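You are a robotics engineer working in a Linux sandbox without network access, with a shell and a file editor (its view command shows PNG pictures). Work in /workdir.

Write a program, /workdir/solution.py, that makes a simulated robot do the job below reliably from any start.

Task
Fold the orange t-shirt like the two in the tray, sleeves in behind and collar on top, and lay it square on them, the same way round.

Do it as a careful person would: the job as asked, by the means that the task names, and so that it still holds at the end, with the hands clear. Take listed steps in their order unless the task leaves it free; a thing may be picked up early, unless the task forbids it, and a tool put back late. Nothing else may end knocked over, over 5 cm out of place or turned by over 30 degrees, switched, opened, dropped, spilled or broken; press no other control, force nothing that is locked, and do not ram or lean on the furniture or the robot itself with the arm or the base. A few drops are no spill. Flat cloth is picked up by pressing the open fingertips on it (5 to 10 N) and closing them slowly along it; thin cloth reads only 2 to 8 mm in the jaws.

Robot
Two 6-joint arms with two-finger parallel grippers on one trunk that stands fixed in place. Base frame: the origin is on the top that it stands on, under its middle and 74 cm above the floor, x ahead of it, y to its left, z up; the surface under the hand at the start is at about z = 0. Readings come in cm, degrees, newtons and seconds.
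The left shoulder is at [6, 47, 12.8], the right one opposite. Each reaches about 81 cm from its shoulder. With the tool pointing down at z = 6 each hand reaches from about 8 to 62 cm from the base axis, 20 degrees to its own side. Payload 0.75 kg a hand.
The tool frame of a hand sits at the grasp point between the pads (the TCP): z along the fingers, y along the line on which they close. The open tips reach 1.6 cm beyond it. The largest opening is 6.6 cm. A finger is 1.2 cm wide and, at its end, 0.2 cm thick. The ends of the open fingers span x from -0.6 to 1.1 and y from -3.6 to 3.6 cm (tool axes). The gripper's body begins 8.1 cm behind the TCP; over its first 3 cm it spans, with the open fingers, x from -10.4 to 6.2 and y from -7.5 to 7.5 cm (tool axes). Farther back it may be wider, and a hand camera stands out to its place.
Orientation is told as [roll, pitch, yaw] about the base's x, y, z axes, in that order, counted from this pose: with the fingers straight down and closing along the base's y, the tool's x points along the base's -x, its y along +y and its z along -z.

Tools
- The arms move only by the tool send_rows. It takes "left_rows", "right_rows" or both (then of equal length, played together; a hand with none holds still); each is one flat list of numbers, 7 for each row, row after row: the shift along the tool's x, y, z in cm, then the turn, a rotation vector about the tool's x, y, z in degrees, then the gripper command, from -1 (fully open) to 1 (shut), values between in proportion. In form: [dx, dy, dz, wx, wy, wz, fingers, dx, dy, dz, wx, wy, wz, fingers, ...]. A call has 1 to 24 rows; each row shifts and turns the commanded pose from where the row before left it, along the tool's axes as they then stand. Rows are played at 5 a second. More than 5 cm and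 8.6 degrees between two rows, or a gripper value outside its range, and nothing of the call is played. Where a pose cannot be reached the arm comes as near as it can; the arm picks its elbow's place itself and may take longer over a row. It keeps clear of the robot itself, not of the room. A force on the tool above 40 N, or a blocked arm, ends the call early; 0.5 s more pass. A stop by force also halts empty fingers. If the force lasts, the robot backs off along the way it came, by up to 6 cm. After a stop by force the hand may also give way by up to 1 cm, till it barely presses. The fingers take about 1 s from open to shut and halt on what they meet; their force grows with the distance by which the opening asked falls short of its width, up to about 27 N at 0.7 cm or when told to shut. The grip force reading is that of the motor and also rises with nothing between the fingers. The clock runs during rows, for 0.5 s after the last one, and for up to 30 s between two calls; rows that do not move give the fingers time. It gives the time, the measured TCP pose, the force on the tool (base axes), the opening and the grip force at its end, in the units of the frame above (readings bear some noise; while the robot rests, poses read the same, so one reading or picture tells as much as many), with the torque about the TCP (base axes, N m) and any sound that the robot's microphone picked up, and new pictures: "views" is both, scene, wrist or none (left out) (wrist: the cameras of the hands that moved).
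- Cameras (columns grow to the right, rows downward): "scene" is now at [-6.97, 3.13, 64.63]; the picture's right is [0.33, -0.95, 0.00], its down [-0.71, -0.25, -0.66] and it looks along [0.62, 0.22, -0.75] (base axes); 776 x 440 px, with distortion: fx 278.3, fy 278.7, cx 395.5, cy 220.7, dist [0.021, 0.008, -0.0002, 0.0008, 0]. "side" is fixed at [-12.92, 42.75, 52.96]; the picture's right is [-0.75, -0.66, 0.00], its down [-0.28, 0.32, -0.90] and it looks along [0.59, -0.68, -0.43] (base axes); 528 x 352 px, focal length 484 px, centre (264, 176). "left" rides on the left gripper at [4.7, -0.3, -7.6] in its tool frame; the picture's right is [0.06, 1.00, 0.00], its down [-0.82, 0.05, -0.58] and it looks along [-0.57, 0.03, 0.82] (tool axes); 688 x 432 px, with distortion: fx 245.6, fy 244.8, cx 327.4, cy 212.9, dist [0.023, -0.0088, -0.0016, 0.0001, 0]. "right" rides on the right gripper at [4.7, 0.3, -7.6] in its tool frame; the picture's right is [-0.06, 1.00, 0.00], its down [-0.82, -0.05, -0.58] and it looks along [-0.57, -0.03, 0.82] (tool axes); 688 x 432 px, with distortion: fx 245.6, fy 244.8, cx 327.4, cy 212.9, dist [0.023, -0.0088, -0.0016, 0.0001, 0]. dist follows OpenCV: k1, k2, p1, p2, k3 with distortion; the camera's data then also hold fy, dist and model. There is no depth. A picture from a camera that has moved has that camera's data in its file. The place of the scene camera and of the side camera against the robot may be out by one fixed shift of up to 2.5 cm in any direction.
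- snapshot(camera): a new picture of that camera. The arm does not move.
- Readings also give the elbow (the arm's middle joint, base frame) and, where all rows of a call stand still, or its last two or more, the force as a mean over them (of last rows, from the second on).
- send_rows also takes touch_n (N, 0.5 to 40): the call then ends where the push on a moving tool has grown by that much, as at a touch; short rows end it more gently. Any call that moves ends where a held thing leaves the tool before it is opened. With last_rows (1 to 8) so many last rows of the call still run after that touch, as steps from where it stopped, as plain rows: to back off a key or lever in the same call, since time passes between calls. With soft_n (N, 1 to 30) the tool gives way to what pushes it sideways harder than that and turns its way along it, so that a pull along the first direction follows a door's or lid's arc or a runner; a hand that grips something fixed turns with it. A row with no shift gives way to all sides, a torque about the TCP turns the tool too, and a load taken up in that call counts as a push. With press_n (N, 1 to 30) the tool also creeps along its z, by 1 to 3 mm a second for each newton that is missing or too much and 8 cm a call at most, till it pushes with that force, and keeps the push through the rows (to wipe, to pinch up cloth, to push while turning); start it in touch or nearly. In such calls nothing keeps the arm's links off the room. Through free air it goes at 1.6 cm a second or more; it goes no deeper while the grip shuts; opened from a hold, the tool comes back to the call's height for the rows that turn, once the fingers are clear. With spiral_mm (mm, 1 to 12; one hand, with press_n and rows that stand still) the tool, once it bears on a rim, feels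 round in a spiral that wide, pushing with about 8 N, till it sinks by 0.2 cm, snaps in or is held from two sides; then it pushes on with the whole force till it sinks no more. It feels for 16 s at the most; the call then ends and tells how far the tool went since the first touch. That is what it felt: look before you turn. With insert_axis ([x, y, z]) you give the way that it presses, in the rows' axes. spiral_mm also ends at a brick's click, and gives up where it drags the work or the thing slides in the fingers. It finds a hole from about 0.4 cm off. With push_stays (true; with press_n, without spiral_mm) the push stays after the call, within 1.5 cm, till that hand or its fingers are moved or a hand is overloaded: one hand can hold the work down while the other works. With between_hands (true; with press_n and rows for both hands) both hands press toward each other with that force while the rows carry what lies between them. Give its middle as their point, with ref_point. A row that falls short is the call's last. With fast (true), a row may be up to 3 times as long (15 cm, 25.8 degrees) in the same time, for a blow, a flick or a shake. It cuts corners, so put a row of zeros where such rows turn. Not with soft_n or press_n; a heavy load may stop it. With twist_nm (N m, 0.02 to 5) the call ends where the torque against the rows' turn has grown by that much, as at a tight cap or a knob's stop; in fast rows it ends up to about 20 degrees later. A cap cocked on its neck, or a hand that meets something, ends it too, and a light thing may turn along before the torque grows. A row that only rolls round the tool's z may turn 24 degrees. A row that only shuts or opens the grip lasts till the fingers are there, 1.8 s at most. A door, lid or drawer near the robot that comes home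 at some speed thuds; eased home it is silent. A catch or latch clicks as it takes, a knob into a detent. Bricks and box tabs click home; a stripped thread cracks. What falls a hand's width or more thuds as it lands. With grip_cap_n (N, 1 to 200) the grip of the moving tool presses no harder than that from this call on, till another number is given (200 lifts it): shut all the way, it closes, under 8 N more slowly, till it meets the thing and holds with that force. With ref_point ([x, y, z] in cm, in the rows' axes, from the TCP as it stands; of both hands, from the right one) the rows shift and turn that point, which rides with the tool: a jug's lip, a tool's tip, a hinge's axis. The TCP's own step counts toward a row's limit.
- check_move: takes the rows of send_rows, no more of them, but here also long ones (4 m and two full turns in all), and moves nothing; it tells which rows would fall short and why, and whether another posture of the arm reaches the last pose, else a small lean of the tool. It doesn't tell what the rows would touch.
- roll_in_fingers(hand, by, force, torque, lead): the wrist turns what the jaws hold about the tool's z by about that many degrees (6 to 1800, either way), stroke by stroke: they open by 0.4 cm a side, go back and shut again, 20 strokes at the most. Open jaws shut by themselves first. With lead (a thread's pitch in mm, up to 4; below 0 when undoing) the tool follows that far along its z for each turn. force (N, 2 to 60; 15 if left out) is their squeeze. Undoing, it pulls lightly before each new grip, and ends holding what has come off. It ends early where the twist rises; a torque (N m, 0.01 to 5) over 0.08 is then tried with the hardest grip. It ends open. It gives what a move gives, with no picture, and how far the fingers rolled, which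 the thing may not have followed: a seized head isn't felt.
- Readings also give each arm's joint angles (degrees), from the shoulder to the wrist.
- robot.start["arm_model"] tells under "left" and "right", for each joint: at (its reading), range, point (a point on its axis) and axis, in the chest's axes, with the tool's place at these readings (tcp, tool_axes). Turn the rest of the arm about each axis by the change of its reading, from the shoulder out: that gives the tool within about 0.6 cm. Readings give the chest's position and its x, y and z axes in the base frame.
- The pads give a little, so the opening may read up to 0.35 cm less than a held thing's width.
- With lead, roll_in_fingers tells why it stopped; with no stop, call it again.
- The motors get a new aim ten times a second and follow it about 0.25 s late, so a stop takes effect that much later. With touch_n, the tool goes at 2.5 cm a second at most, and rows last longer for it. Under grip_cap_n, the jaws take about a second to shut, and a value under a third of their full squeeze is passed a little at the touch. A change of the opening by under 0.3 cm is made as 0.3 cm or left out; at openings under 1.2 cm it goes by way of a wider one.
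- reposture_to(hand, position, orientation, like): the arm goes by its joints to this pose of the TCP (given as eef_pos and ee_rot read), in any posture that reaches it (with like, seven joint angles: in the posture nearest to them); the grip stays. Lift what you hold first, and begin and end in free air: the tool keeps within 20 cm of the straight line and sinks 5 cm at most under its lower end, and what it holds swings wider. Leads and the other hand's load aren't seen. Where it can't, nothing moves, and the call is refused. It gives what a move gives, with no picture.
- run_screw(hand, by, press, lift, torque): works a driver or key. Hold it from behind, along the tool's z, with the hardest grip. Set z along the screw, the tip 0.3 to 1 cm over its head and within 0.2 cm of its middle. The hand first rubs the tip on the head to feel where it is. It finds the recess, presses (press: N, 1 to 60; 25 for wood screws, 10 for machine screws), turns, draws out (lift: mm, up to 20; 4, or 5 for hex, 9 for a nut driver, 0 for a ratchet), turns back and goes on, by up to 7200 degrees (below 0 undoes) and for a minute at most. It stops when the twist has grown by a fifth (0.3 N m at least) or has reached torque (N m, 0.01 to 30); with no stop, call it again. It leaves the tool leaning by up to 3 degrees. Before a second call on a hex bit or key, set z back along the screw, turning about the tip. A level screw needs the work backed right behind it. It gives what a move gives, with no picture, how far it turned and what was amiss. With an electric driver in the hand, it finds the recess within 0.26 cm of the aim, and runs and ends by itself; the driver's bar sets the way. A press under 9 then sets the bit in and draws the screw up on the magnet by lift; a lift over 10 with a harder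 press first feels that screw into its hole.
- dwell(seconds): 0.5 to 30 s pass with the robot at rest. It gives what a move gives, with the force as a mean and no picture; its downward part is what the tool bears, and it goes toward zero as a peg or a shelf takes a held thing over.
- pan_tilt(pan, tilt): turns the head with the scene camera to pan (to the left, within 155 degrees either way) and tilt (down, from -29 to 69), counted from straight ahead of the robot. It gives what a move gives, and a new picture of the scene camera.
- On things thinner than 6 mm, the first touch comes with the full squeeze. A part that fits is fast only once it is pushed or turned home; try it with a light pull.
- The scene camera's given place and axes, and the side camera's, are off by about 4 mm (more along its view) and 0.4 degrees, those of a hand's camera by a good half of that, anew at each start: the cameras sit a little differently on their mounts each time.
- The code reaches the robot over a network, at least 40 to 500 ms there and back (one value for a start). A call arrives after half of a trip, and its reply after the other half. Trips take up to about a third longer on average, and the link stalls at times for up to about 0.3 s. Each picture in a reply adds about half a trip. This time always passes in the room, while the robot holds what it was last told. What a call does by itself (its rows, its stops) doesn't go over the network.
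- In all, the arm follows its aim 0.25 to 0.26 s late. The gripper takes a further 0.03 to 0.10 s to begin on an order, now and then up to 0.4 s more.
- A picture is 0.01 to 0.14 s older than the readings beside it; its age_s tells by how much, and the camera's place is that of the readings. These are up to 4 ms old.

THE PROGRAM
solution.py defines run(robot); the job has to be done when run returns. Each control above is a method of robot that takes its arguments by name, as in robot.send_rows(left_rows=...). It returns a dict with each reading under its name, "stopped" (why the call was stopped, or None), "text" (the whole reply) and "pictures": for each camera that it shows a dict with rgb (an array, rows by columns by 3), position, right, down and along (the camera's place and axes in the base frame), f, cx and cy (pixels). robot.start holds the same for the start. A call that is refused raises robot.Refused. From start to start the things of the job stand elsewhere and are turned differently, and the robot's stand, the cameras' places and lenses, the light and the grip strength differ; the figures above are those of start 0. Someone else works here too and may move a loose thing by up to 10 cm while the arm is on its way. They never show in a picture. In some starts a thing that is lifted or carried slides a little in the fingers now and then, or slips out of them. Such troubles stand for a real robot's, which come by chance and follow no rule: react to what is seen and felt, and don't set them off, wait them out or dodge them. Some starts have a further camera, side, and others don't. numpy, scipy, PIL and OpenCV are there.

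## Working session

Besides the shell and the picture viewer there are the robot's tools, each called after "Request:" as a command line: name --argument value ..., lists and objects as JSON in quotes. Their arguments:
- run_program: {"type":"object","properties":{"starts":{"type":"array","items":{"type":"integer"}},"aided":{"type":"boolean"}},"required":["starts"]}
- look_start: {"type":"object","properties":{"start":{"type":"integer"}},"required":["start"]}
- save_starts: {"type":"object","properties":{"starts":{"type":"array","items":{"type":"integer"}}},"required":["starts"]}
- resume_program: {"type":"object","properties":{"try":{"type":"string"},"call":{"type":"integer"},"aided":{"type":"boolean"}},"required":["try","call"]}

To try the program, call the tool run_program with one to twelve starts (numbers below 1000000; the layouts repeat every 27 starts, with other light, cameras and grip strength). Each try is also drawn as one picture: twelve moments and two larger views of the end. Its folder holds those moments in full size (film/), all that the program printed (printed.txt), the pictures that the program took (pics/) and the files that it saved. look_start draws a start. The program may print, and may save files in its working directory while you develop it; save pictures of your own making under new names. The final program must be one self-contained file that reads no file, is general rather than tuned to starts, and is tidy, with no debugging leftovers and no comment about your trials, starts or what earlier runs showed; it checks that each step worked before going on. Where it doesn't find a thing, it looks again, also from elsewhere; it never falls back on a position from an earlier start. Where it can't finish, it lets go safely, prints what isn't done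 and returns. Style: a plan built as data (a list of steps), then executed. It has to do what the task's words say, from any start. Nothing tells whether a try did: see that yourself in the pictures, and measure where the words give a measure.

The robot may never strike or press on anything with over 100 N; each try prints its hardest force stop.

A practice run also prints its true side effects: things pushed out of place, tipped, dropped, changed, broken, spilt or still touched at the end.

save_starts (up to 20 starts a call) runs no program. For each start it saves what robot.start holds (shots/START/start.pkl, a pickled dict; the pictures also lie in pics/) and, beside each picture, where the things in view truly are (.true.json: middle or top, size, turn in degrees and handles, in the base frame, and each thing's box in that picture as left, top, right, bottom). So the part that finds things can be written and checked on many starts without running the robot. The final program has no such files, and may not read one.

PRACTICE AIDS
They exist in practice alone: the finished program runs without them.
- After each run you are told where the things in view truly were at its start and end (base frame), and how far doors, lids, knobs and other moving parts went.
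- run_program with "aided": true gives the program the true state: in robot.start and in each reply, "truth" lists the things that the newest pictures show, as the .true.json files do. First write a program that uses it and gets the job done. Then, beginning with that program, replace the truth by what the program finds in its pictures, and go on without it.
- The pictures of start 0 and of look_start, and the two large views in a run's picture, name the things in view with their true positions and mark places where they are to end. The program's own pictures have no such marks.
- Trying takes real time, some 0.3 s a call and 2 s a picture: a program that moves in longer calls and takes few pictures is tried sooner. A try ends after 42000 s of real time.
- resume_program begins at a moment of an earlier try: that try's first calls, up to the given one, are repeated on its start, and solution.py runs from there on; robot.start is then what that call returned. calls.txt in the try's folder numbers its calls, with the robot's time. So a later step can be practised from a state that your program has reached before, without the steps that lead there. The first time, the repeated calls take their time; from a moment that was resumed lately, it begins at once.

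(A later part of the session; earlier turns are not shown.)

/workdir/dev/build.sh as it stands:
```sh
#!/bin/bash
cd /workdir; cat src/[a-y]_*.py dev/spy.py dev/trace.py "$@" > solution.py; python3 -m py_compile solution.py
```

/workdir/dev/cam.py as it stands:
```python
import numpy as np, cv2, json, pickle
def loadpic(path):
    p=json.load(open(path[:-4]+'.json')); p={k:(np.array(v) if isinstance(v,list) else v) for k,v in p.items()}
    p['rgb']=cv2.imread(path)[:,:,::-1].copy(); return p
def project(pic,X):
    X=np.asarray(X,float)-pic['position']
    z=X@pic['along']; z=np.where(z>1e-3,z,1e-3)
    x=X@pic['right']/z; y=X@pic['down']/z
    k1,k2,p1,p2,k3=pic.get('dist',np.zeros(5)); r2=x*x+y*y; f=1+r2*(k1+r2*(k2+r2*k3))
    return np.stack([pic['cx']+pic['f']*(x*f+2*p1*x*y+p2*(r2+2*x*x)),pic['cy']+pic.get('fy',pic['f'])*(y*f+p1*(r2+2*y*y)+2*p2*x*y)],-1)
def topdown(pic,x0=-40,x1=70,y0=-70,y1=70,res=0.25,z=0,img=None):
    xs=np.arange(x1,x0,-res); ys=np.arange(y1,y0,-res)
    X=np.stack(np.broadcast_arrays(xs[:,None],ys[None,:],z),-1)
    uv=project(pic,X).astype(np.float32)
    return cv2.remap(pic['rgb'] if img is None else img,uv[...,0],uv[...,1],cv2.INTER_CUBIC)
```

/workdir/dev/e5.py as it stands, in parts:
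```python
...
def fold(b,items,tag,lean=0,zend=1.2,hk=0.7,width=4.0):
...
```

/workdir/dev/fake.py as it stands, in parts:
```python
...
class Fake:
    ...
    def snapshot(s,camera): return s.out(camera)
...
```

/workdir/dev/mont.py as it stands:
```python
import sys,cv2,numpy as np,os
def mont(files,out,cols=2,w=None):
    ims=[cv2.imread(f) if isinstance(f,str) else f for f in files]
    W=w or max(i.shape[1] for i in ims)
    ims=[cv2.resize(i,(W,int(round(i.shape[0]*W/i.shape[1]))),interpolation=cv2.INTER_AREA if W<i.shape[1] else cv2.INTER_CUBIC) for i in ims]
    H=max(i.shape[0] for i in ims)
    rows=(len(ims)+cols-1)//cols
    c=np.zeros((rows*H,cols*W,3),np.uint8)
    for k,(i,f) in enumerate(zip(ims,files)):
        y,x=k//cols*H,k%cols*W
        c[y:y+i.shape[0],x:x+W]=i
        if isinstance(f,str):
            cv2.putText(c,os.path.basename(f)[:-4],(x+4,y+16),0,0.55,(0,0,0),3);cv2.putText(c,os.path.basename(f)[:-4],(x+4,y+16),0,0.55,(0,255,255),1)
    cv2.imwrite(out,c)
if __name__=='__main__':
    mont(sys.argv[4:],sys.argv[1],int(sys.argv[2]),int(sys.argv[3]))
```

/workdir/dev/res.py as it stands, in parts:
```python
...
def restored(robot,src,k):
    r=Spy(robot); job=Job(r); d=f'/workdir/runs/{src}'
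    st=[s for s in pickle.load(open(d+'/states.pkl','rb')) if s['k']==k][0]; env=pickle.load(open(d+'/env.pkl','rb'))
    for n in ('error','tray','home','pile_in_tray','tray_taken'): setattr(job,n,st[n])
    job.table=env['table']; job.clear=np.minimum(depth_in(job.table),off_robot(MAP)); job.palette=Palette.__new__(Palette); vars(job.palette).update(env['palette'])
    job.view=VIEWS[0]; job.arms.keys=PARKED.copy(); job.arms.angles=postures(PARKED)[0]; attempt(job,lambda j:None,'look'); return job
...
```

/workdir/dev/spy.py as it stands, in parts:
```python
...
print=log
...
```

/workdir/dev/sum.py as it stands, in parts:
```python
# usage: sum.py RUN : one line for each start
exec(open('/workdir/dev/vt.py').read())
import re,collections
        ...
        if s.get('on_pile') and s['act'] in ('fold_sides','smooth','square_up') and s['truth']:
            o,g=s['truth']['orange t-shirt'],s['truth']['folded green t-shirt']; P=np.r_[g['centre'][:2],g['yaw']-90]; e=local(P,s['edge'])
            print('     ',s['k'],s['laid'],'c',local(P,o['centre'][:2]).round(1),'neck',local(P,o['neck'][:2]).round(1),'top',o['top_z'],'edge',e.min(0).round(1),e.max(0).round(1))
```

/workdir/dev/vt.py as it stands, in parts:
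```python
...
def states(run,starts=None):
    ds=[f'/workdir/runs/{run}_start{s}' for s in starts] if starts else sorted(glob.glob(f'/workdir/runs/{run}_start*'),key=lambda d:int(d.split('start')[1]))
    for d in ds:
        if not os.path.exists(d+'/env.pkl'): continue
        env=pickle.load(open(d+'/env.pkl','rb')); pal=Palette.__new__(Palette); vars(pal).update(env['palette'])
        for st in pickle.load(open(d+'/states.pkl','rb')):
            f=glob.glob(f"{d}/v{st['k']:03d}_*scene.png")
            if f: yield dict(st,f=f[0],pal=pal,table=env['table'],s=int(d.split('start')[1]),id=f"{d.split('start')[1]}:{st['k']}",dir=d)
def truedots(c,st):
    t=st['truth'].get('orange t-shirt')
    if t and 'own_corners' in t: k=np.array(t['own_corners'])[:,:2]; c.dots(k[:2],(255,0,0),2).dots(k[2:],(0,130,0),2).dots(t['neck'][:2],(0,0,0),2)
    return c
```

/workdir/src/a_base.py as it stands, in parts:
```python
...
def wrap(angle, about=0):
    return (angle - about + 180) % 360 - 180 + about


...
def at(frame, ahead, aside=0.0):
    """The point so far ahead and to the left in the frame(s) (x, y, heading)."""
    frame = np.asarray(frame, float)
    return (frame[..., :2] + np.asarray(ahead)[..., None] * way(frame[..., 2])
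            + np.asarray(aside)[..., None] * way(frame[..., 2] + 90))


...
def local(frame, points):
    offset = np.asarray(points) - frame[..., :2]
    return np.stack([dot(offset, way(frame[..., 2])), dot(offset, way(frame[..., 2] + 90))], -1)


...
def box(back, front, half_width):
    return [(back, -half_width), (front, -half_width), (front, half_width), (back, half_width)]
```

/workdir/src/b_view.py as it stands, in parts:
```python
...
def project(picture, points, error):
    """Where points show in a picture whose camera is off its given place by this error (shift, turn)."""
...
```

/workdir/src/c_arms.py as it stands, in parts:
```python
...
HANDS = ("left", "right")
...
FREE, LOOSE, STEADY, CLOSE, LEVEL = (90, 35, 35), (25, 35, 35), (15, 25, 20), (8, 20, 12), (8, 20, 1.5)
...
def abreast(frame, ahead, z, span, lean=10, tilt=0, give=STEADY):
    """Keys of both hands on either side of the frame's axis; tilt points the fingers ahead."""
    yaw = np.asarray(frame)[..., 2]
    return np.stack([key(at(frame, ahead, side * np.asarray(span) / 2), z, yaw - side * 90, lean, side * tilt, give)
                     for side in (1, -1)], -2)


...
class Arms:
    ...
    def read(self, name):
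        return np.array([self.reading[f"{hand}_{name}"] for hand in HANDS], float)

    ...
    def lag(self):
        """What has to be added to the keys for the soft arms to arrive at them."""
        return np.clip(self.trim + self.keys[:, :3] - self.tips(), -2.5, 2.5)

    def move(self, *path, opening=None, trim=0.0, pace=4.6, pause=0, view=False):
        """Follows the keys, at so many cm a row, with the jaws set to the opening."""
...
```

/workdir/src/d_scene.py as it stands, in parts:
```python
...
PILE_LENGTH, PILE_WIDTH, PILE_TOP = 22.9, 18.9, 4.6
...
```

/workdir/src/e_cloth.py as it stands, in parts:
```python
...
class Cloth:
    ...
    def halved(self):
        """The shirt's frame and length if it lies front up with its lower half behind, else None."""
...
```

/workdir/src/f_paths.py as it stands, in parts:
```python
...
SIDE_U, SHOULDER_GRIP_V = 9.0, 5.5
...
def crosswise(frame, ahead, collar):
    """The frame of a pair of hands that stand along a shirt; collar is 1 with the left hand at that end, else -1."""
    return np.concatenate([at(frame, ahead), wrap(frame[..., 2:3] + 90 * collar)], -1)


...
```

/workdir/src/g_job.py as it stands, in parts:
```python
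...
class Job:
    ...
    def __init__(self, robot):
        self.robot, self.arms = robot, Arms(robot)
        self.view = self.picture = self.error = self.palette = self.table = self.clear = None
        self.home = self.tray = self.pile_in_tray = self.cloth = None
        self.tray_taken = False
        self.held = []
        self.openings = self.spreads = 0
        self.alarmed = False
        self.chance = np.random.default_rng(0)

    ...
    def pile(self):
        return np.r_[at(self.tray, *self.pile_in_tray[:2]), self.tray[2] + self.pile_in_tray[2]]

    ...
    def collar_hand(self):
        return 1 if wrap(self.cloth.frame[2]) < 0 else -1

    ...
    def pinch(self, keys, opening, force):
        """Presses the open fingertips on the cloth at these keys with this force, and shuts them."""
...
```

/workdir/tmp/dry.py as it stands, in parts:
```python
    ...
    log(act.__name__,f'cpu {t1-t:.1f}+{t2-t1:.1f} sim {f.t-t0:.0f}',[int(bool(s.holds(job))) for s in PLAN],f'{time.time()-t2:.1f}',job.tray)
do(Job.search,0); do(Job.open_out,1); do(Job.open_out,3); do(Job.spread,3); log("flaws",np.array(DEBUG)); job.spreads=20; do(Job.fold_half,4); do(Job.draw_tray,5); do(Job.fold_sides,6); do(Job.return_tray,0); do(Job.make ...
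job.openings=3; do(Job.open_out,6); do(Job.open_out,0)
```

View /workdir/tmp/m.png

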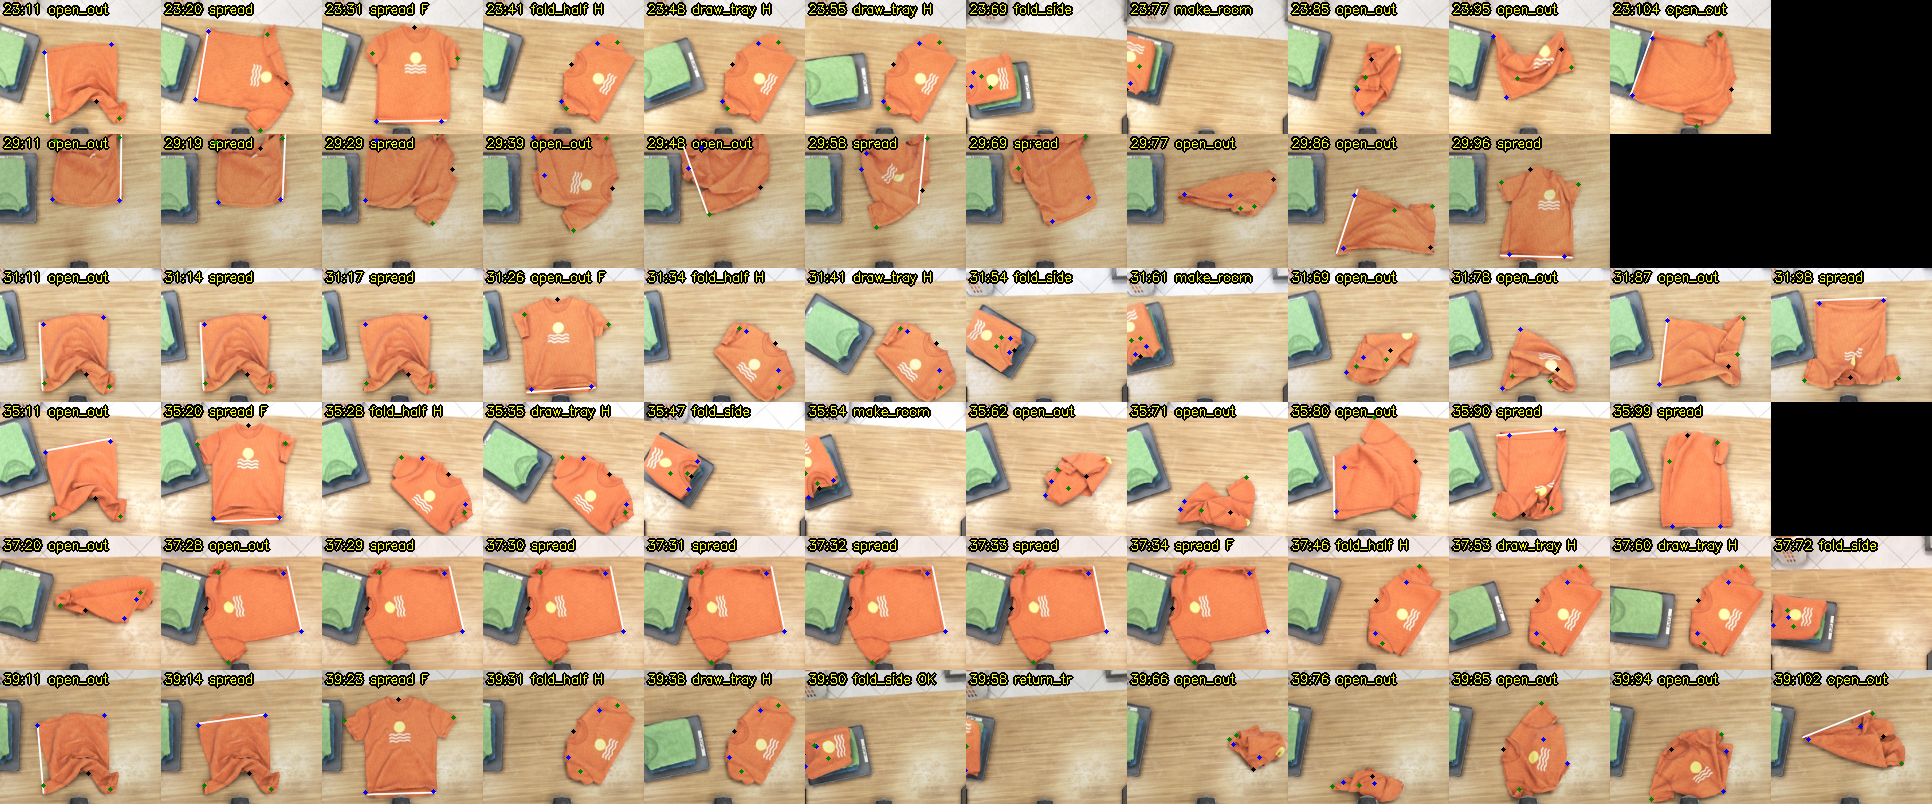

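```bash
cd /workdir && cat > dev/packets.py <<'E'
# usage: packets.py RUN [starts]: the packets in the pile's true frame
exec(open('/workdir/dev/vt.py').read())
ims=[]
def framed(pic,err,P,z,half=(17,16),ppc=9):
    V,U=np.meshgrid(np.arange(-half[0],half[0],1/ppc),np.arange(-half[1],half[1],1/ppc),indexing='ij')
    px=project(pic,np.dstack([at(P,V,U),np.full(V.shape,z)]),err).astype(np.float32)
    im=np.ascontiguousarray(cv2.remap(np.asarray(pic['rgb']),px[...,0],px[...,1],cv2.INTER_CUBIC)[...,::-1])
    f=lambda l:((np.asarray(l)[...,::-1]+half[::-1])*ppc).round().astype(np.int32)
    return im,f
def txt(im,t,n=1): cv2.putText(im,t,(3,13*n),0,0.42,(0,0,0),3); cv2.putText(im,t,(3,13*n),0,0.42,(0,255,255),1)
if __name__=='__main__':
  for st in states(sys.argv[1],sys.argv[2:]):
    if not st.get('on_pile') or st['act']=='open_out': continue
    t=st['truth']; g=t.get('folded green t-shirt')
    P=np.r_[g['centre'][:2],g['yaw']-90] if g else np.r_[at(st['tray'],*st['pile_in_tray'][:2]),st['tray'][2]+st['pile_in_tray'][2]]
    im,f=framed(loadpic(st['f']),st['error'],P,5.9)
    cv2.polylines(im,[f(box(-11.45,11.45,9.45))],True,(255,255,255),1); cv2.polylines(im,[f(local(P,st['edge']))],True,(255,0,0),1)
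    B=np.r_[at(st['tray'],*st['pile_in_tray'][:2]),st['tray'][2]+st['pile_in_tray'][2]]
    txt(im,f"{st['id']} {st['act']} {st['laid']}"); 
    if g:
        o=t['orange t-shirt']; cv2.circle(im,tuple(map(int,f(local(P,o['neck'][:2])))),3,(0,0,0),-1)
        txt(im,f"pile err {local(P,B[:2]).round(1)} {wrap(B[2]-P[2]):.0f}",2)
        if 'corners' in o: cv2.polylines(im,[f(local(P,np.array(o['corners'])[:,:2]))],True,(0,0,0),1)
    ims.append(im)
  mont(ims,'/workdir/tmp/m.png',6); print(len(ims))
E
python3 dev/packets.py 028
```

```text
20
```

View /workdir/tmp/m.png

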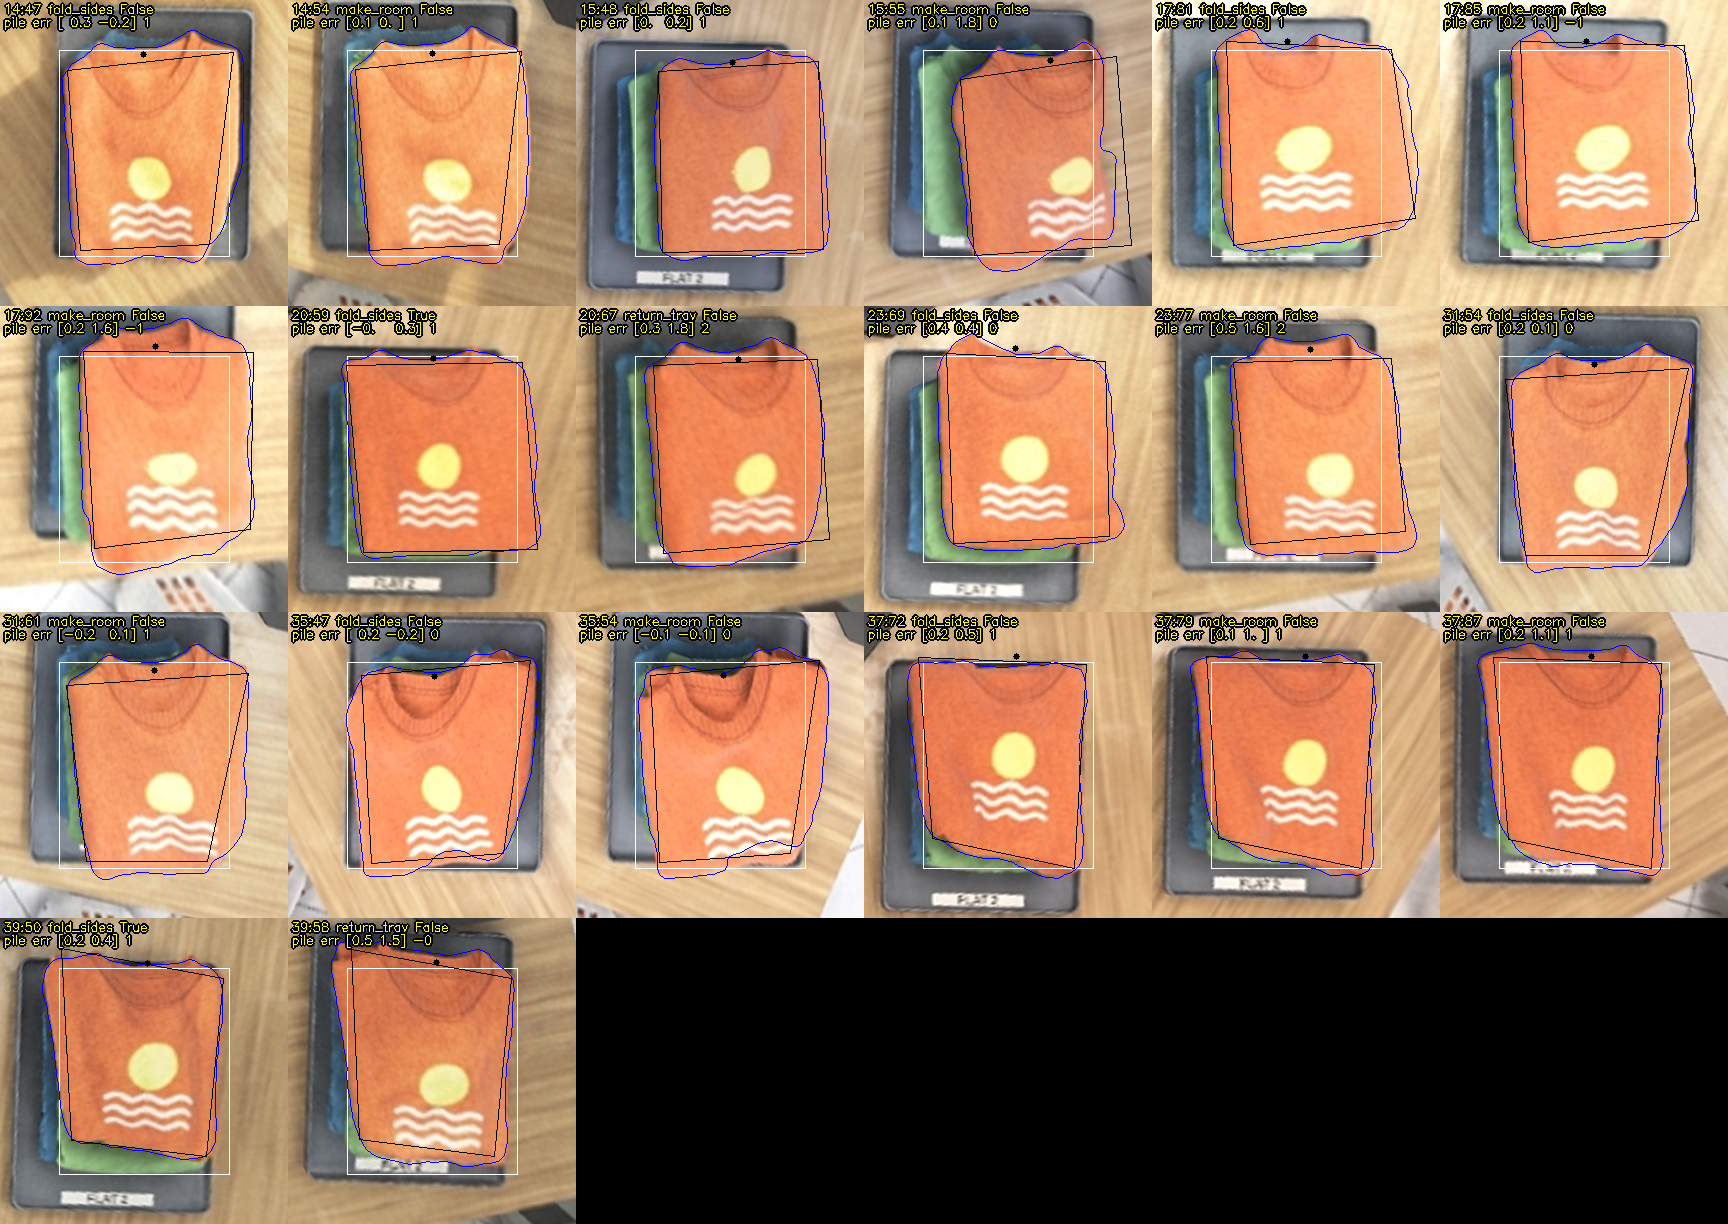

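```bash
cd /workdir && cat > dev/zst.py <<'E'
# usage: zst.py RUN.. : true packet shape; u is counted toward the held side
exec(open('/workdir/dev/vt.py').read())
np.set_printoptions(precision=1,suppress=True,sign=' ',floatmode='fixed')
def tips(r):
    return np.array([np.array(r[h+'_eef_pos'])-1.6*Rotation.from_euler('xyz',r[h+'_ee_rot'],degrees=True).as_matrix()[:,2] for h in HANDS])
rows=[]
print('id      col sd | far u(c,f) | held u(c,f) | v top(far,held) | v fold(far,held) | neck v,u | top | len sleeve(far,held) | grip u(c,f)')
for run in sys.argv[1:]:
  prev=None
  for st in states(run):
    if st['act']=='fold_sides' and st.get('on_pile'):
        rec=[x for x in pickle.load(open(st['dir']+'/rec.pkl','rb')) if st['k0']<x[0]<=st['k']]
        t=st['truth']; g=t['folded green t-shirt']; o=t['orange t-shirt']; P=np.r_[g['centre'][:2],g['yaw']-90]
        i=[j for j,x in enumerate(rec) if 'release' in x[1]]
        if not i or 'corners' not in o: print(st['id'],'-'); continue
        e=local(P,tips(rec[i[0]][2])[:,:2]); s=np.sign(e[:,1].mean()); col=1 if e[0,0]<e[1,0] else -1
        c=local(P,np.array(o['corners'])[:,:2])*(1,s); q=[c[(c@d).argmax()] for d in ((-1,-1),(1,-1),(-1,1),(1,1))]; q=np.array(q)
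        F,L=prev['halved']; ed=local(F,prev['edge'])*(1,s)
        gr=(local(F,tips([x for x in rec if 'shut' in x[1]][0][2])[:,:2])*(1,s))[::col]
        row=np.r_[q[:,1],q[[0,2,1,3],0],local(P,o['neck'][:2])*(1,s),o['top_z'],L,-ed[:,1].min(),ed[:,1].max(),gr[:,1]]; rows.append(row)
        print(f"{st['id']:7s} {col:2d} {s*col:2.0f} |",' | '.join(' '.join(f'{v:5.1f}' for v in row[a:b]) for a,b in((0,2),(2,4),(4,6),(6,8),(8,10),(10,11),(11,14),(14,16))),st['laid'])
    prev=st
for n,f in(('mean',np.mean),('sd',np.std)): row=f(rows,axis=0); print(f'{n:13s} |',' | '.join(' '.join(f'{v:5.1f}' for v in row[a:b]) for a,b in((0,2),(2,4),(4,6),(6,8),(8,10),(10,11),(11,14),(14,16))))
E
python3 dev/zst.py 028; grep -n "" runs/028_start14/log.txt | sed -n '45,62p' | cut -c1-200
```

```text
id      col sd | far u(c,f) | held u(c,f) | v top(far,held) | v fold(far,held) | neck v,u | top | len sleeve(far,held) | grip u(c,f)
14:47   -1  1 |  -9.8  -7.2 |   8.6   7.1 | -11.2  -9.2 |  10.1  10.8 | -11.0   0.1 |   8.4 |  23.1  18.0  19.3 |   9.8   8.8 False
15:48    1 -1 | -10.9 -11.5 |   6.8   6.5 | -10.3  -9.1 |  10.6  11.0 | -10.1  -1.3 |   8.3 |  22.9  20.7  20.0 |   8.5   9.0 False
17:81    1 -1 | -10.5 -13.3 |   7.8   7.0 | -11.5 -12.4 |   7.2  10.3 | -12.4   1.0 |   8.6 |  24.2  19.7  20.2 |   8.7   8.9 False
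20:59    1 -1 | -10.0 -11.6 |   9.5   7.6 | -10.8 -10.4 |   9.9  10.4 | -11.3  -0.1 |   7.6 |  23.4  22.2  21.1 |   8.9   9.2 True
23:69    1 -1 | -10.7 -11.2 |   6.8   6.1 | -10.9 -11.8 |   8.6   9.4 | -12.3  -0.7 |   8.7 |  23.1  20.1  19.4 |   8.3   9.4 False
31:54   -1  1 | -11.6  -7.0 |   8.7   6.5 | -10.1  -8.9 |  10.6  10.7 | -10.6  -1.2 |   8.3 |  22.9  18.3  19.6 |   9.8   8.6 False
35:47   -1  1 | -10.8  -7.8 |   7.9   6.8 | -11.7 -10.0 |   9.8  10.8 |  -9.9  -0.2 |   8.2 |  22.2  19.3  21.6 |   9.7   8.7 False
37:72    1  1 | -10.0  -8.4 |   8.7   7.3 | -12.0 -11.3 |   8.1  11.4 | -12.2   0.8 |   8.8 |  24.3  18.4  23.2 |   9.4   9.5 False
39:50    1  1 |  -9.2  -8.1 |   8.7   6.8 | -13.6 -10.3 |   7.7   9.5 | -12.0   0.3 |   8.4 |  22.6  18.6  20.8 |   9.3   9.4 True
mean          | -10.4  -9.6 |   8.2   6.9 | -11.3 -10.4 |   9.2  10.5 | -11.3  -0.1 |   8.4 |  23.2  19.5  20.6 |   9.2   9.1
sd            |   0.7   2.2 |   0.9   0.4 |   1.0   1.2 |   1.2   0.6 |   0.9   0.8 |   0.3 |   0.7   1.3   1.2 |   0.6   0.3
45:   area 744 frame [28.7, -23.0, 135.0] hem None flat None halved 23.1 tray [28.2, 22.6, 57.0] laid False flaws [31.5, -34.0, -0.5, 9.6, 0.9, -1.4]
46:>>> fold_sides
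47:36 fold_sides.pinch t=99.2 |l 20.6,-2.1,4.0 F3 w4.44 |r 31.5,-12.6,3.7 F4 w6.36
48:37 fold_sides.pinch t=100.3 |l 20.8,-2.7,0.8 F16 w4.49 |r 31.5,-12.0,0.9 F23 w6.31
49:38 pinch.shut t=105.9 |l 20.8,-2.7,0.7 F16 w0.62 |r 31.5,-11.7,1.0 F20 w0.67
50:39 attempt.fold_sides t=111.3 |l 36.6,27.7,38.9 F-10 w0.48 |r 28.9,14.2,38.2 F-9 w0.62
51:40 attempt.fold_sides t=114.3 |l 22.3,36.5,21.5 F4 w0.48 |r 14.4,23.5,22.0 F1 w0.62
52:41 attempt.fold_sides t=117.2 |l 37.3,27.1,7.4 F-2 w0.46 |r 29.5,14.1,7.6 F2 w0.62
53:42 attempt.fold_sides t=118.0 |l 37.3,27.1,7.2 F-0 w0.46 |r 29.4,14.1,7.1 F4 w0.62
54:43 fold_sides.release t=119.1 |l 37.4,27.2,7.1 F0 w2.45 |r 29.4,14.1,7.0 F1 w2.42
55:44 fold_sides.release t=120.3 |l 41.1,25.3,14.1 F-4 w2.45 |r 32.8,12.0,13.1 F-4 w2.42
56:45 attempt.fold_sides t=123.4 |l 37.2,26.8,11.8 F-4 w3.46 |r 28.9,11.8,10.1 F-5 w3.53
57:46 attempt.fold_sides t=126.4 |l 27.1,32.8,12.2 F-6 w3.46 |r 18.7,18.2,10.2 F1 w3.53
58:47 attempt.look t=130.0
59:   area 454 frame [21.2, 13.5, 56.8] hem None flat None halved None tray [28.3, 22.6, 57.1] laid False flaws [31.5, -34.0, -0.5, 10.8, 5.2, 6.8]
60:>>> make_room
61:48 make_room.slide_tray t=133.2 cpu=0.9 |l 36.4,34.8,4.4 F2 w2.64
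62:49 make_room.slide_tray t=134.1 |l 36.3,34.9,0.9 F3 w2.64
```

```bash
cd /workdir && cat > tmp/y.py <<'E'
exec(open('/workdir/dev/vt.py').read())
ims=[]
for s in (14,31,15,39):
    fs=sorted(glob.glob(f'runs/028_start{s}/v*fold_sides*scene.png'))
    st=[x for x in states('028',[s]) if x['act']=='fold_sides'][0]
    for f in fs[1:4]+[st['f']]:
        im=cv2.imread(f)[20:330,130:530]; ims.append(cv2.resize(im,None,fx=1.15,fy=1.15))
mont(ims,'tmp/m.png',4)
E
python3 tmp/y.py
```

```text
(no output)
```

View /workdir/tmp/m.png

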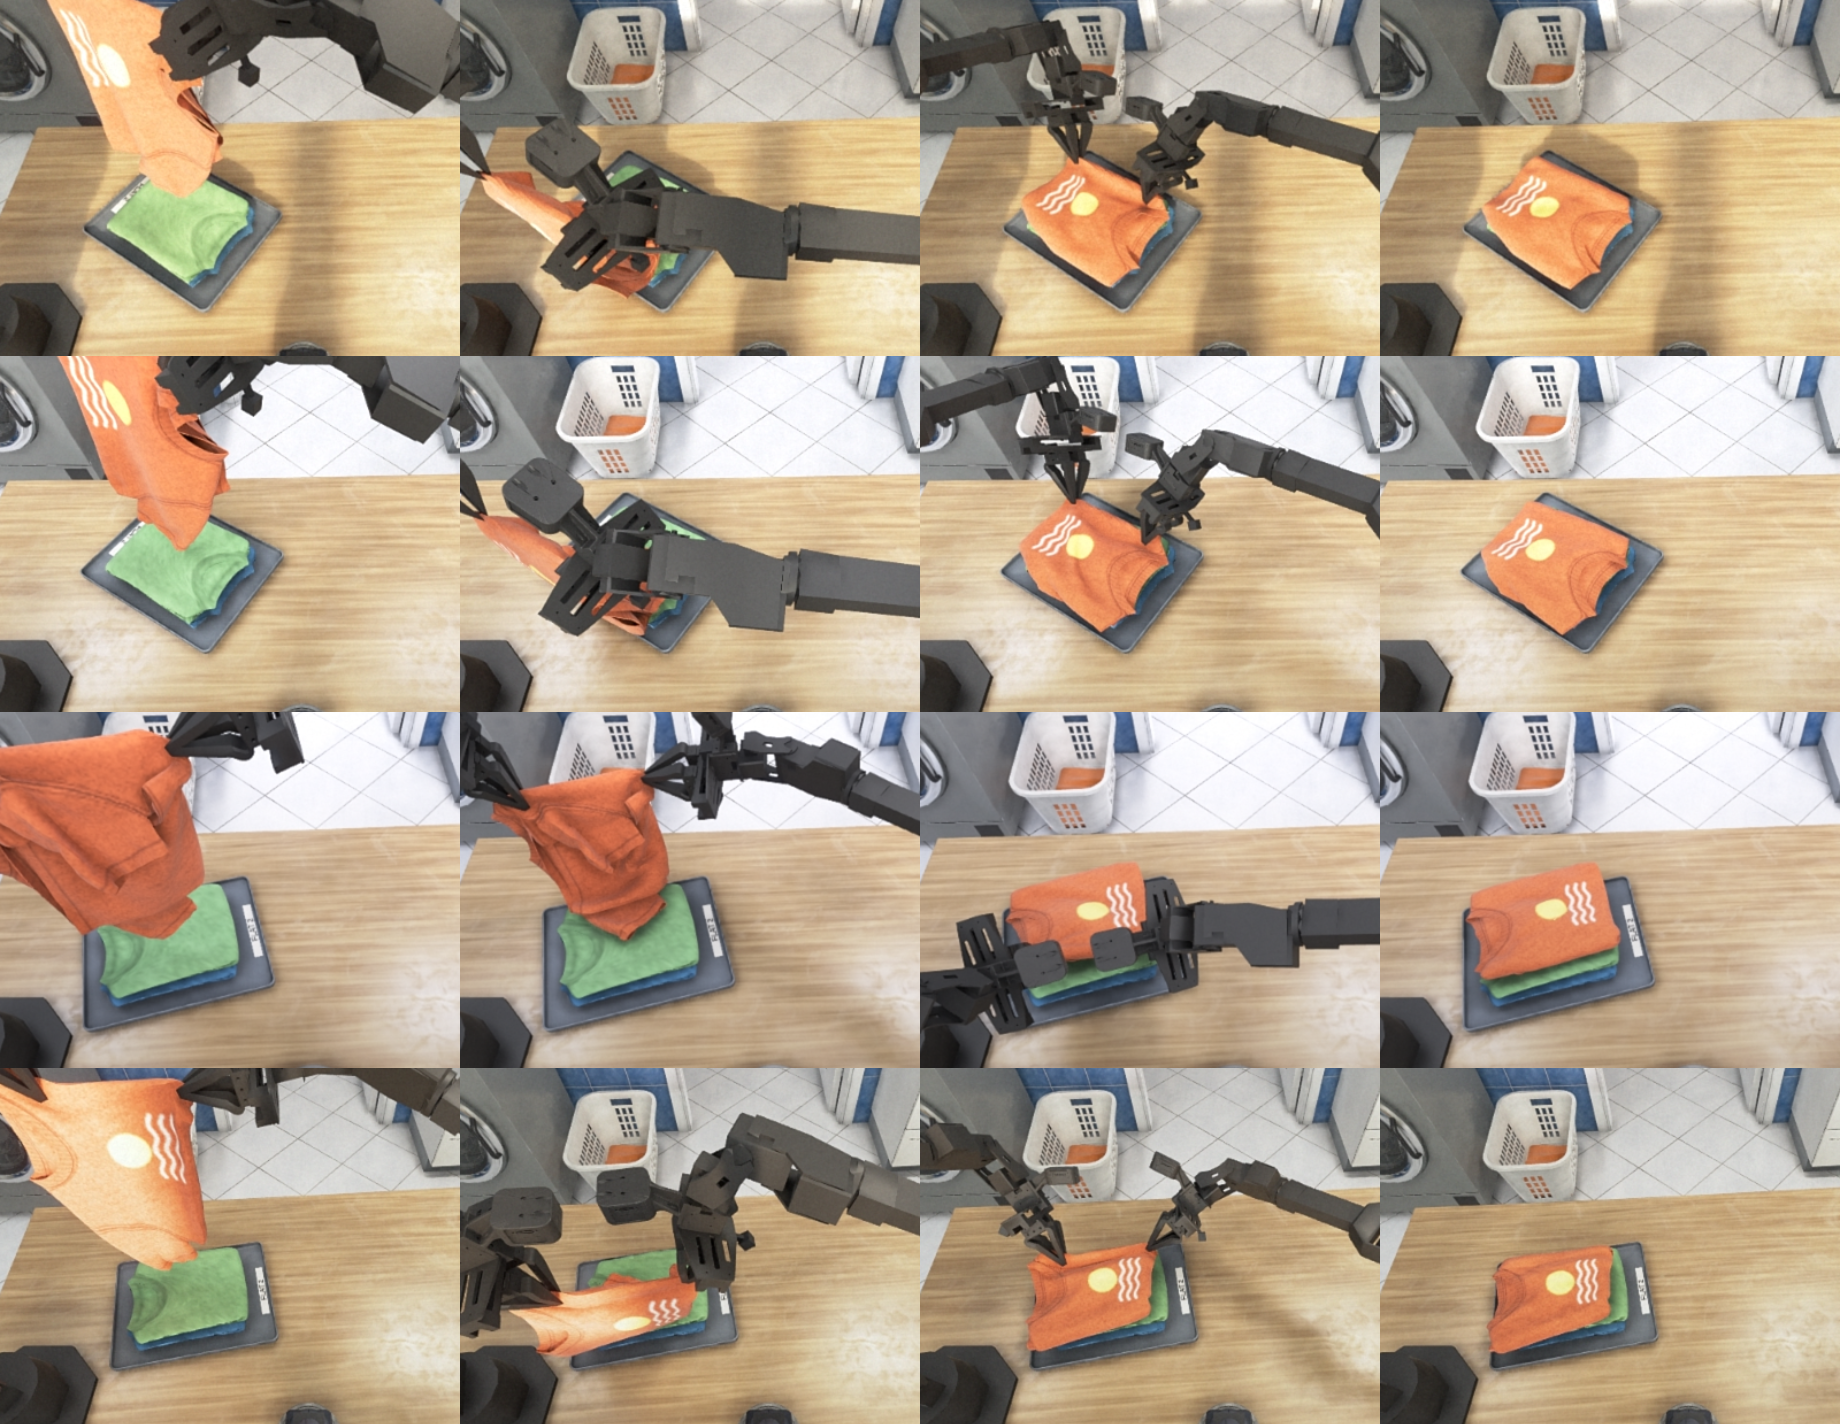

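```bash
cd /workdir && cat > tmp/y.py <<'E'
exec(open('/workdir/dev/vt.py').read())
np.set_printoptions(precision=1,suppress=True,sign=' ',floatmode='fixed',linewidth=200)
def tips(r):
    return np.array([np.array(r[h+'_eef_pos'])-1.6*Rotation.from_euler('xyz',r[h+'_ee_rot'],degrees=True).as_matrix()[:,2] for h in HANDS])
def ang(r):
    return np.array([Rotation.from_euler('xyz',r[h+'_ee_rot'],degrees=True).as_euler('ZXY',degrees=True) for h in HANDS])
for st in states('028'):
    if st['act']=='fold_sides' and st.get('on_pile'):
        rec=[x for x in pickle.load(open(st['dir']+'/rec.pkl','rb')) if st['k0']<x[0]<=st['k']]
        t=st['truth']; g=t['folded green t-shirt']; o=t['orange t-shirt']; P=np.r_[g['centre'][:2],g['yaw']-90]
        i=[j for j,x in enumerate(rec) if 'release' in x[1]][0]
        e=local(P,tips(rec[i][2])[:,:2]); s=np.sign(e[:,1].mean()); col=1 if e[0,0]<e[1,0] else -1
        print(st['id'],col,s*col)
        L=lambda p:np.c_[local(P,np.array(p)[:,:2])*(1,s),np.array(p)[:,2]-4.6]
        for j in (i-4,i-3,i-1,-1):
            r=rec[j][2]; T={x['name']:x for x in r['truth']}; o=T.get('orange t-shirt')
            if j==i-4: k=L(o['own_corners']); order=[k[:2,2].argmin(),2+k[2:,2].argmin(),k[:2,2].argmax(),2+k[2:,2].argmax()]
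            print('  ',*(L(tips(r))[::col] if j>0 else [' '*39]),'| far hem, sleeve',*L(o['own_corners'])[order][:(4 if j<0 else 2)], *(['tilt',ang(r)[::col,1].round(0)] if j>0 else []))
E
python3 tmp/y.py
```

```text
14:47 -1 1.0
   [-6.0  5.4 33.6] [  9.5   4.8  34.3] | far hem, sleeve [-6.1  7.0 13.2] [-0.4  2.8  3.7] tilt [ 1.0  7.0]
   [ -5.9 -11.8  17.4] [  9.4 -12.0  16.9] | far hem, sleeve [-7.4 -5.5  1.3] [-1.8  2.1  0.8] tilt [ 9.0  0.0]
   [-5.9  5.9  2.5] [ 9.3  5.7  2.6] | far hem, sleeve [-7.4 -4.5  1.5] [-2.1  2.4  0.4] tilt [ 34.0 -35.0]
                                           | far hem, sleeve [-7.2 -4.8  1.0] [-2.0  2.2  0.5] [-8.1  0.2  0.2] [-1.1 -4.5  2.1]
15:48 1 -1.0
   [-5.8  4.7 34.1] [  9.3   4.7  33.6] | far hem, sleeve [-7.6  5.3 12.7] [-1.2  2.0  3.6] tilt [-0.0 -4.0]
   [ -6.2 -12.4  17.5] [  8.5 -12.5  17.4] | far hem, sleeve [-7.2 -5.4  1.4] [-0.6  1.3  0.7] tilt [ 0.0 -9.0]
   [-5.8  5.4  2.4] [ 9.4  5.4  1.6] | far hem, sleeve [-7.2 -4.3  0.1] [-0.2  1.3  0.1] tilt [ 35.0 -34.0]
                                           | far hem, sleeve [-7.2 -4.3  0.2] [-0.2  1.3  0.1] [-6.7 -1.1  1.0] [-1.8 -3.5  1.9]
17:81 1 -1.0
   [-6.0  3.9 34.0] [ 10.3   4.6  34.3] | far hem, sleeve [-6.4  4.6 16.0] [-1.0  2.2  5.8] tilt [-1.0 -7.0]
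   [ -6.9 -12.5  17.4] [  9.1 -13.1  17.2] | far hem, sleeve [-7.9 -9.4  0.8] [-2.6 -1.4  0.4] tilt [ -0.0 -15.0]
   [-6.5  5.0  2.5] [ 10.1   4.9   2.4] | far hem, sleeve [-8.3 -9.0  0.6] [-2.4 -2.1  0.0] tilt [ 35.0 -36.0]
                                           | far hem, sleeve [-8.3 -9.0  0.5] [-2.4 -2.1  0.0] [-7.0 -2.6  0.8] [-3.5 -6.7  0.6]
20:59 1 -1.0
   [-5.9  4.9 33.6] [  9.2   5.4  34.3] | far hem, sleeve [-7.4  6.9 13.6] [ 0.5  3.3  4.5] tilt [-1.0 -6.0]
   [ -6.4 -12.2  17.5] [  9.0 -12.4  17.5] | far hem, sleeve [-8.3 -6.6  1.3] [-0.4  0.8  0.5] tilt [ -0.0 -12.0]
   [-6.1  5.7  2.4] [ 9.2  5.8  2.3] | far hem, sleeve [-8.3 -5.7  0.1] [ 0.2  0.5  0.3] tilt [ 35.0 -36.0]
                                           | far hem, sleeve [-8.3 -5.7  0.1] [ 0.1  0.4  0.3] [-6.6  0.1  1.4] [-3.4 -3.4  1.3]
23:69 1 -1.0
   [-5.8  4.3 33.8] [  9.6   5.0  33.8] | far hem, sleeve [-7.9  4.9 14.1] [-1.3  3.4  4.6] tilt [-1.0 -4.0]
   [ -6.1 -12.3  17.4] [  9.5 -13.1  17.2] | far hem, sleeve [-7.9 -7.0  0.6] [-1.1  1.6  0.9] tilt [-0.0 -8.0]
   [-5.7  5.4  2.3] [ 9.3  5.6  2.2] | far hem, sleeve [-7.7 -6.4  0.4] [-1.1  1.3  0.3] tilt [ 35.0 -36.0]
                                           | far hem, sleeve [-7.8 -6.4  0.4] [-1.4  1.2  0.4] [-9.5 -0.4  0.4] [-4.3 -4.2  1.0]
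31:54 -1 1.0
   [-6.1  4.9 33.3] [  9.1   4.9  33.7] | far hem, sleeve [-6.7  9.2 12.5] [-1.9  0.7  2.6] tilt [ 1.0  8.0]
   [ -5.9 -12.1  17.2] [  9.5 -12.2  16.8] | far hem, sleeve [-8.3 -4.6  2.4] [-2.9  1.1  0.1] tilt [ 3.0 -1.0]
   [-6.0  5.7  2.2] [ 9.2  5.6  2.5] | far hem, sleeve [-9.0 -2.9  0.6] [-2.9  1.1  0.0] tilt [ 35.0 -35.0]
                                           | far hem, sleeve [-9.1 -2.8  0.1] [-2.9  1.1  0.0] [-6.8  2.6  1.6] [-3.1 -3.2  1.3]
35:47 -1 1.0
   [-5.4  5.4 33.1] [  8.7   4.7  34.3] | far hem, sleeve [-6.4  9.0 11.4] [-4.5  1.5  4.1] tilt [-0.0 13.0]
   [ -5.7 -11.7  17.3] [  9.0 -11.5  16.7] | far hem, sleeve [-11.4  -6.1   2.1] [-7.2 -0.3  0.5] tilt [ 2.0  0.0]
   [-5.6  6.1  2.6] [ 8.9  6.0  2.7] | far hem, sleeve [-11.7  -6.3   1.2] [-7.7 -0.2  0.2] tilt [ 34.0 -34.0]
                                           | far hem, sleeve [-11.9  -6.0   0.7] [-7.7 -0.2  0.2] [-9.0  6.4  0.1] [-1.6 -4.0  1.5]
37:72 1 1.0
   [-6.0  5.4 33.5] [ 10.0   4.9  33.5] | far hem, sleeve [-8.8  9.2 13.5] [-5.0  3.4  3.2] tilt [-1.0 -3.0]
   [ -6.3 -12.5  17.5] [ 10.4 -11.1  17.1] | far hem, sleeve [-9.4 -4.8  1.3] [-4.6  1.9  0.1] tilt [-3.0 -1.0]
   [-6.2  6.0  2.6] [ 10.0   6.2   2.6] | far hem, sleeve [-10.0  -5.3   0.2] [-4.7  1.9  0.0] tilt [-35.0  33.0]
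                                           | far hem, sleeve [-10.1  -5.3   0.3] [-4.8  2.0  0.0] [-4.1 -0.9  1.4] [-1.4 -4.6  1.3]
39:50 1 1.0
   [-5.1  5.9 33.4] [  9.1   5.0  33.5] | far hem, sleeve [-11.6   9.3  13.4] [-4.0  3.9  3.1] tilt [-1.0 -3.0]
   [ -6.1 -12.2  17.4] [  8.8 -11.7  17.2] | far hem, sleeve [-12.6  -5.1   1.2] [-6.6  3.1  0.2] tilt [-0.0 -1.0]
   [-5.6  6.2  2.5] [ 8.8  6.2  2.6] | far hem, sleeve [-12.6  -5.0  -0.9] [-6.7  3.0  0.0] tilt [-35.0  29.0]
                                           | far hem, sleeve [-12.4  -4.9  -1.3] [-6.6  2.9  0.1] [-5.8  2.5  1.6] [-2.0 -3.9  0.9]
```

```bash
cd /workdir && cat > tmp/x.py <<'E'
def run(robot):
    job=restored(robot,'028_start39',38); self=job
    (shirt, length), collar = self.cloth.halved(), self.collar_hand()
    span = length - 2.4 - SHOULDER_GRIP_V
    pair = crosswise(shirt, SHOULDER_GRIP_V + span / 2, collar)
    over = crosswise(self.pile(), SHOULDER_GRIP_V + (span - length) / 2+0.8, collar)
    side=-1
    grips = abreast(pair, -side * SIDE_U, 0, span, 22, 0, LEVEL)
    self.pinch(grips, (6.4, 4.5)[::collar], 16)
    K=lambda a,z,t=0: abreast(over, side * a, PILE_TOP + z, span+.3, 22, side * t, CLOSE)
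    self.arms.move(abreast(pair, -side * 3, 10, span, 22, 0, CLOSE), abreast(pair, 0, 33, span, 22, 0, CLOSE), K(-5,34), pause=3)
    r=job.robot
    def shots():
        for c in ('scene','left','right'): r.snapshot(camera=c)
    shots()
    for k in ((-5,32),(3.6,24.5),(12.3,17),(2.7,9.5,18),(-6.4,2.5,35)):
        self.arms.move(K(*k),trim=self.arms.lag()*(0,0,1),pace=2.5)
        if k[1]<30: shots()
    for path in ([(-5,32),(12.3,17),(2.7,9.5,18),(-6.4,2.5,35)],[(-3,32),(7,26),(12.3,17),(2.7,9.5,18),(-6.4,2.5,35)],[(-5,32),(17,17),(4,10.5,18),(-6.4,2.5,35)]):
        self.arms.move(K(2,14),K(2,26),K(path[0][0],34),pause=3)
        self.arms.move(*[K(*k) for k in path],trim=self.arms.lag()*(0,0,.5),pace=2.5); shots()
E
dev/build.sh tmp/x.py
```

```text
(no output)
```

Request:
resume_program --try "runs/028_start39" --call 38 --aided true

```text
start 39: the program crashed; ended at 101 s after 0 calls; force stops 0; side effects: wash tray was pushed out of place; picture: runs/029_start39/film.png
truly, at the start (base frame, cm): orange t-shirt middle [37.8, -5.2, 3.4], its own corners (two of the hem, then the upper outer ends) [[41.3, -1.5, 0.1], [38.7, -7.7, 0.1], [37.2, -14.6, 0.1], [36.9, 2.7, 0.1]], the middle of its top edge [37.9, -8.5, 6.2], 18% lying open; folded green t-shirt middle [30.9, 37.5, 3.5], turned 89.0 degrees; folded blue t-shirt middle [29.9, 37.6, 1.4], turned 87.0 degrees; ironing tray middle [31.6, 37.0, 0.7], turned 88.0 degrees
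truly, at the end (base frame, cm): orange t-shirt middle [28.8, -15.4, 0.9], its own corners (two of the hem, then the upper outer ends) [[22.2, -3.0, 0.2], [42.5, -16.4, 0.2], [44.8, -24.1, 0.1], [15.9, -8.1, 0.1]], the middle of its top edge [33.4, -5.3, 0.8], 49% lying open; folded green t-shirt middle [26.0, 23.1, 3.5], turned 13.0 degrees; folded blue t-shirt middle [24.9, 24.1, 1.4], turned 10.0 degrees; ironing tray middle [25.7, 22.3, 0.7], turned 11.0 degrees
Traceback (most recent call last):
  File "solution.py", line 1251, in run
    job=restored(robot,'028_start39',38); self=job
        ^^^^^^^^
NameError: name 'restored' is not defined
```

```bash
cd /workdir && dev/build.sh dev/res.py tmp/x.py
```

```text
(no output)
```

Request:
resume_program --try "runs/028_start39" --call 38 --aided true

```text
start 39: the program ran to its end; ended at 153 s after 41 calls; force stops 0; side effects: wash tray was pushed out of place; wash tee is still touched; picture: runs/030_start39/film.png
truly, at the start (base frame, cm): orange t-shirt middle [37.8, -5.2, 3.4], its own corners (two of the hem, then the upper outer ends) [[41.3, -1.5, 0.1], [38.7, -7.7, 0.1], [37.2, -14.6, 0.1], [36.9, 2.7, 0.1]], the middle of its top edge [37.9, -8.5, 6.2], 18% lying open; folded green t-shirt middle [30.9, 37.5, 3.5], turned 89.0 degrees; folded blue t-shirt middle [29.9, 37.6, 1.4], turned 87.0 degrees; ironing tray middle [31.6, 37.0, 0.7], turned 88.0 degrees
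truly, at the end (base frame, cm): orange t-shirt middle [24.6, 23.1, 5.9], its own corners (two of the hem, then the upper outer ends) [[17.2, 32.1, 4.1], [27.9, 28.3, 5.8], [19.6, 24.3, 5.4], [25.3, 28.2, 4.6]], the middle of its top edge [24.2, 34.3, 6.4], 27% lying open; folded green t-shirt middle [26.0, 23.1, 3.5], turned 13.0 degrees; folded blue t-shirt middle [24.9, 24.1, 1.4], turned 10.0 degrees; ironing tray middle [25.7, 22.3, 0.7], turned 11.0 degrees
```

```bash
cd /workdir; cat > tmp/y.py <<'E'
exec(open('/workdir/dev/vt.py').read())
d=glob.glob(f'runs/{sys.argv[1]}_start*')[0]
ims=[]
for c in ('scene','right'):
    fs=sorted(glob.glob(f'{d}/v*shots_{c}.png'))
    for f in fs:
        im=cv2.imread(f); im=im[20:330,130:530] if c=='scene' else im[:,60:617]
        ims.append(cv2.resize(im,(460,356)))
mont(ims,'tmp/m.png',4)
E
python3 tmp/y.py 030
```

```text
(no output)
```

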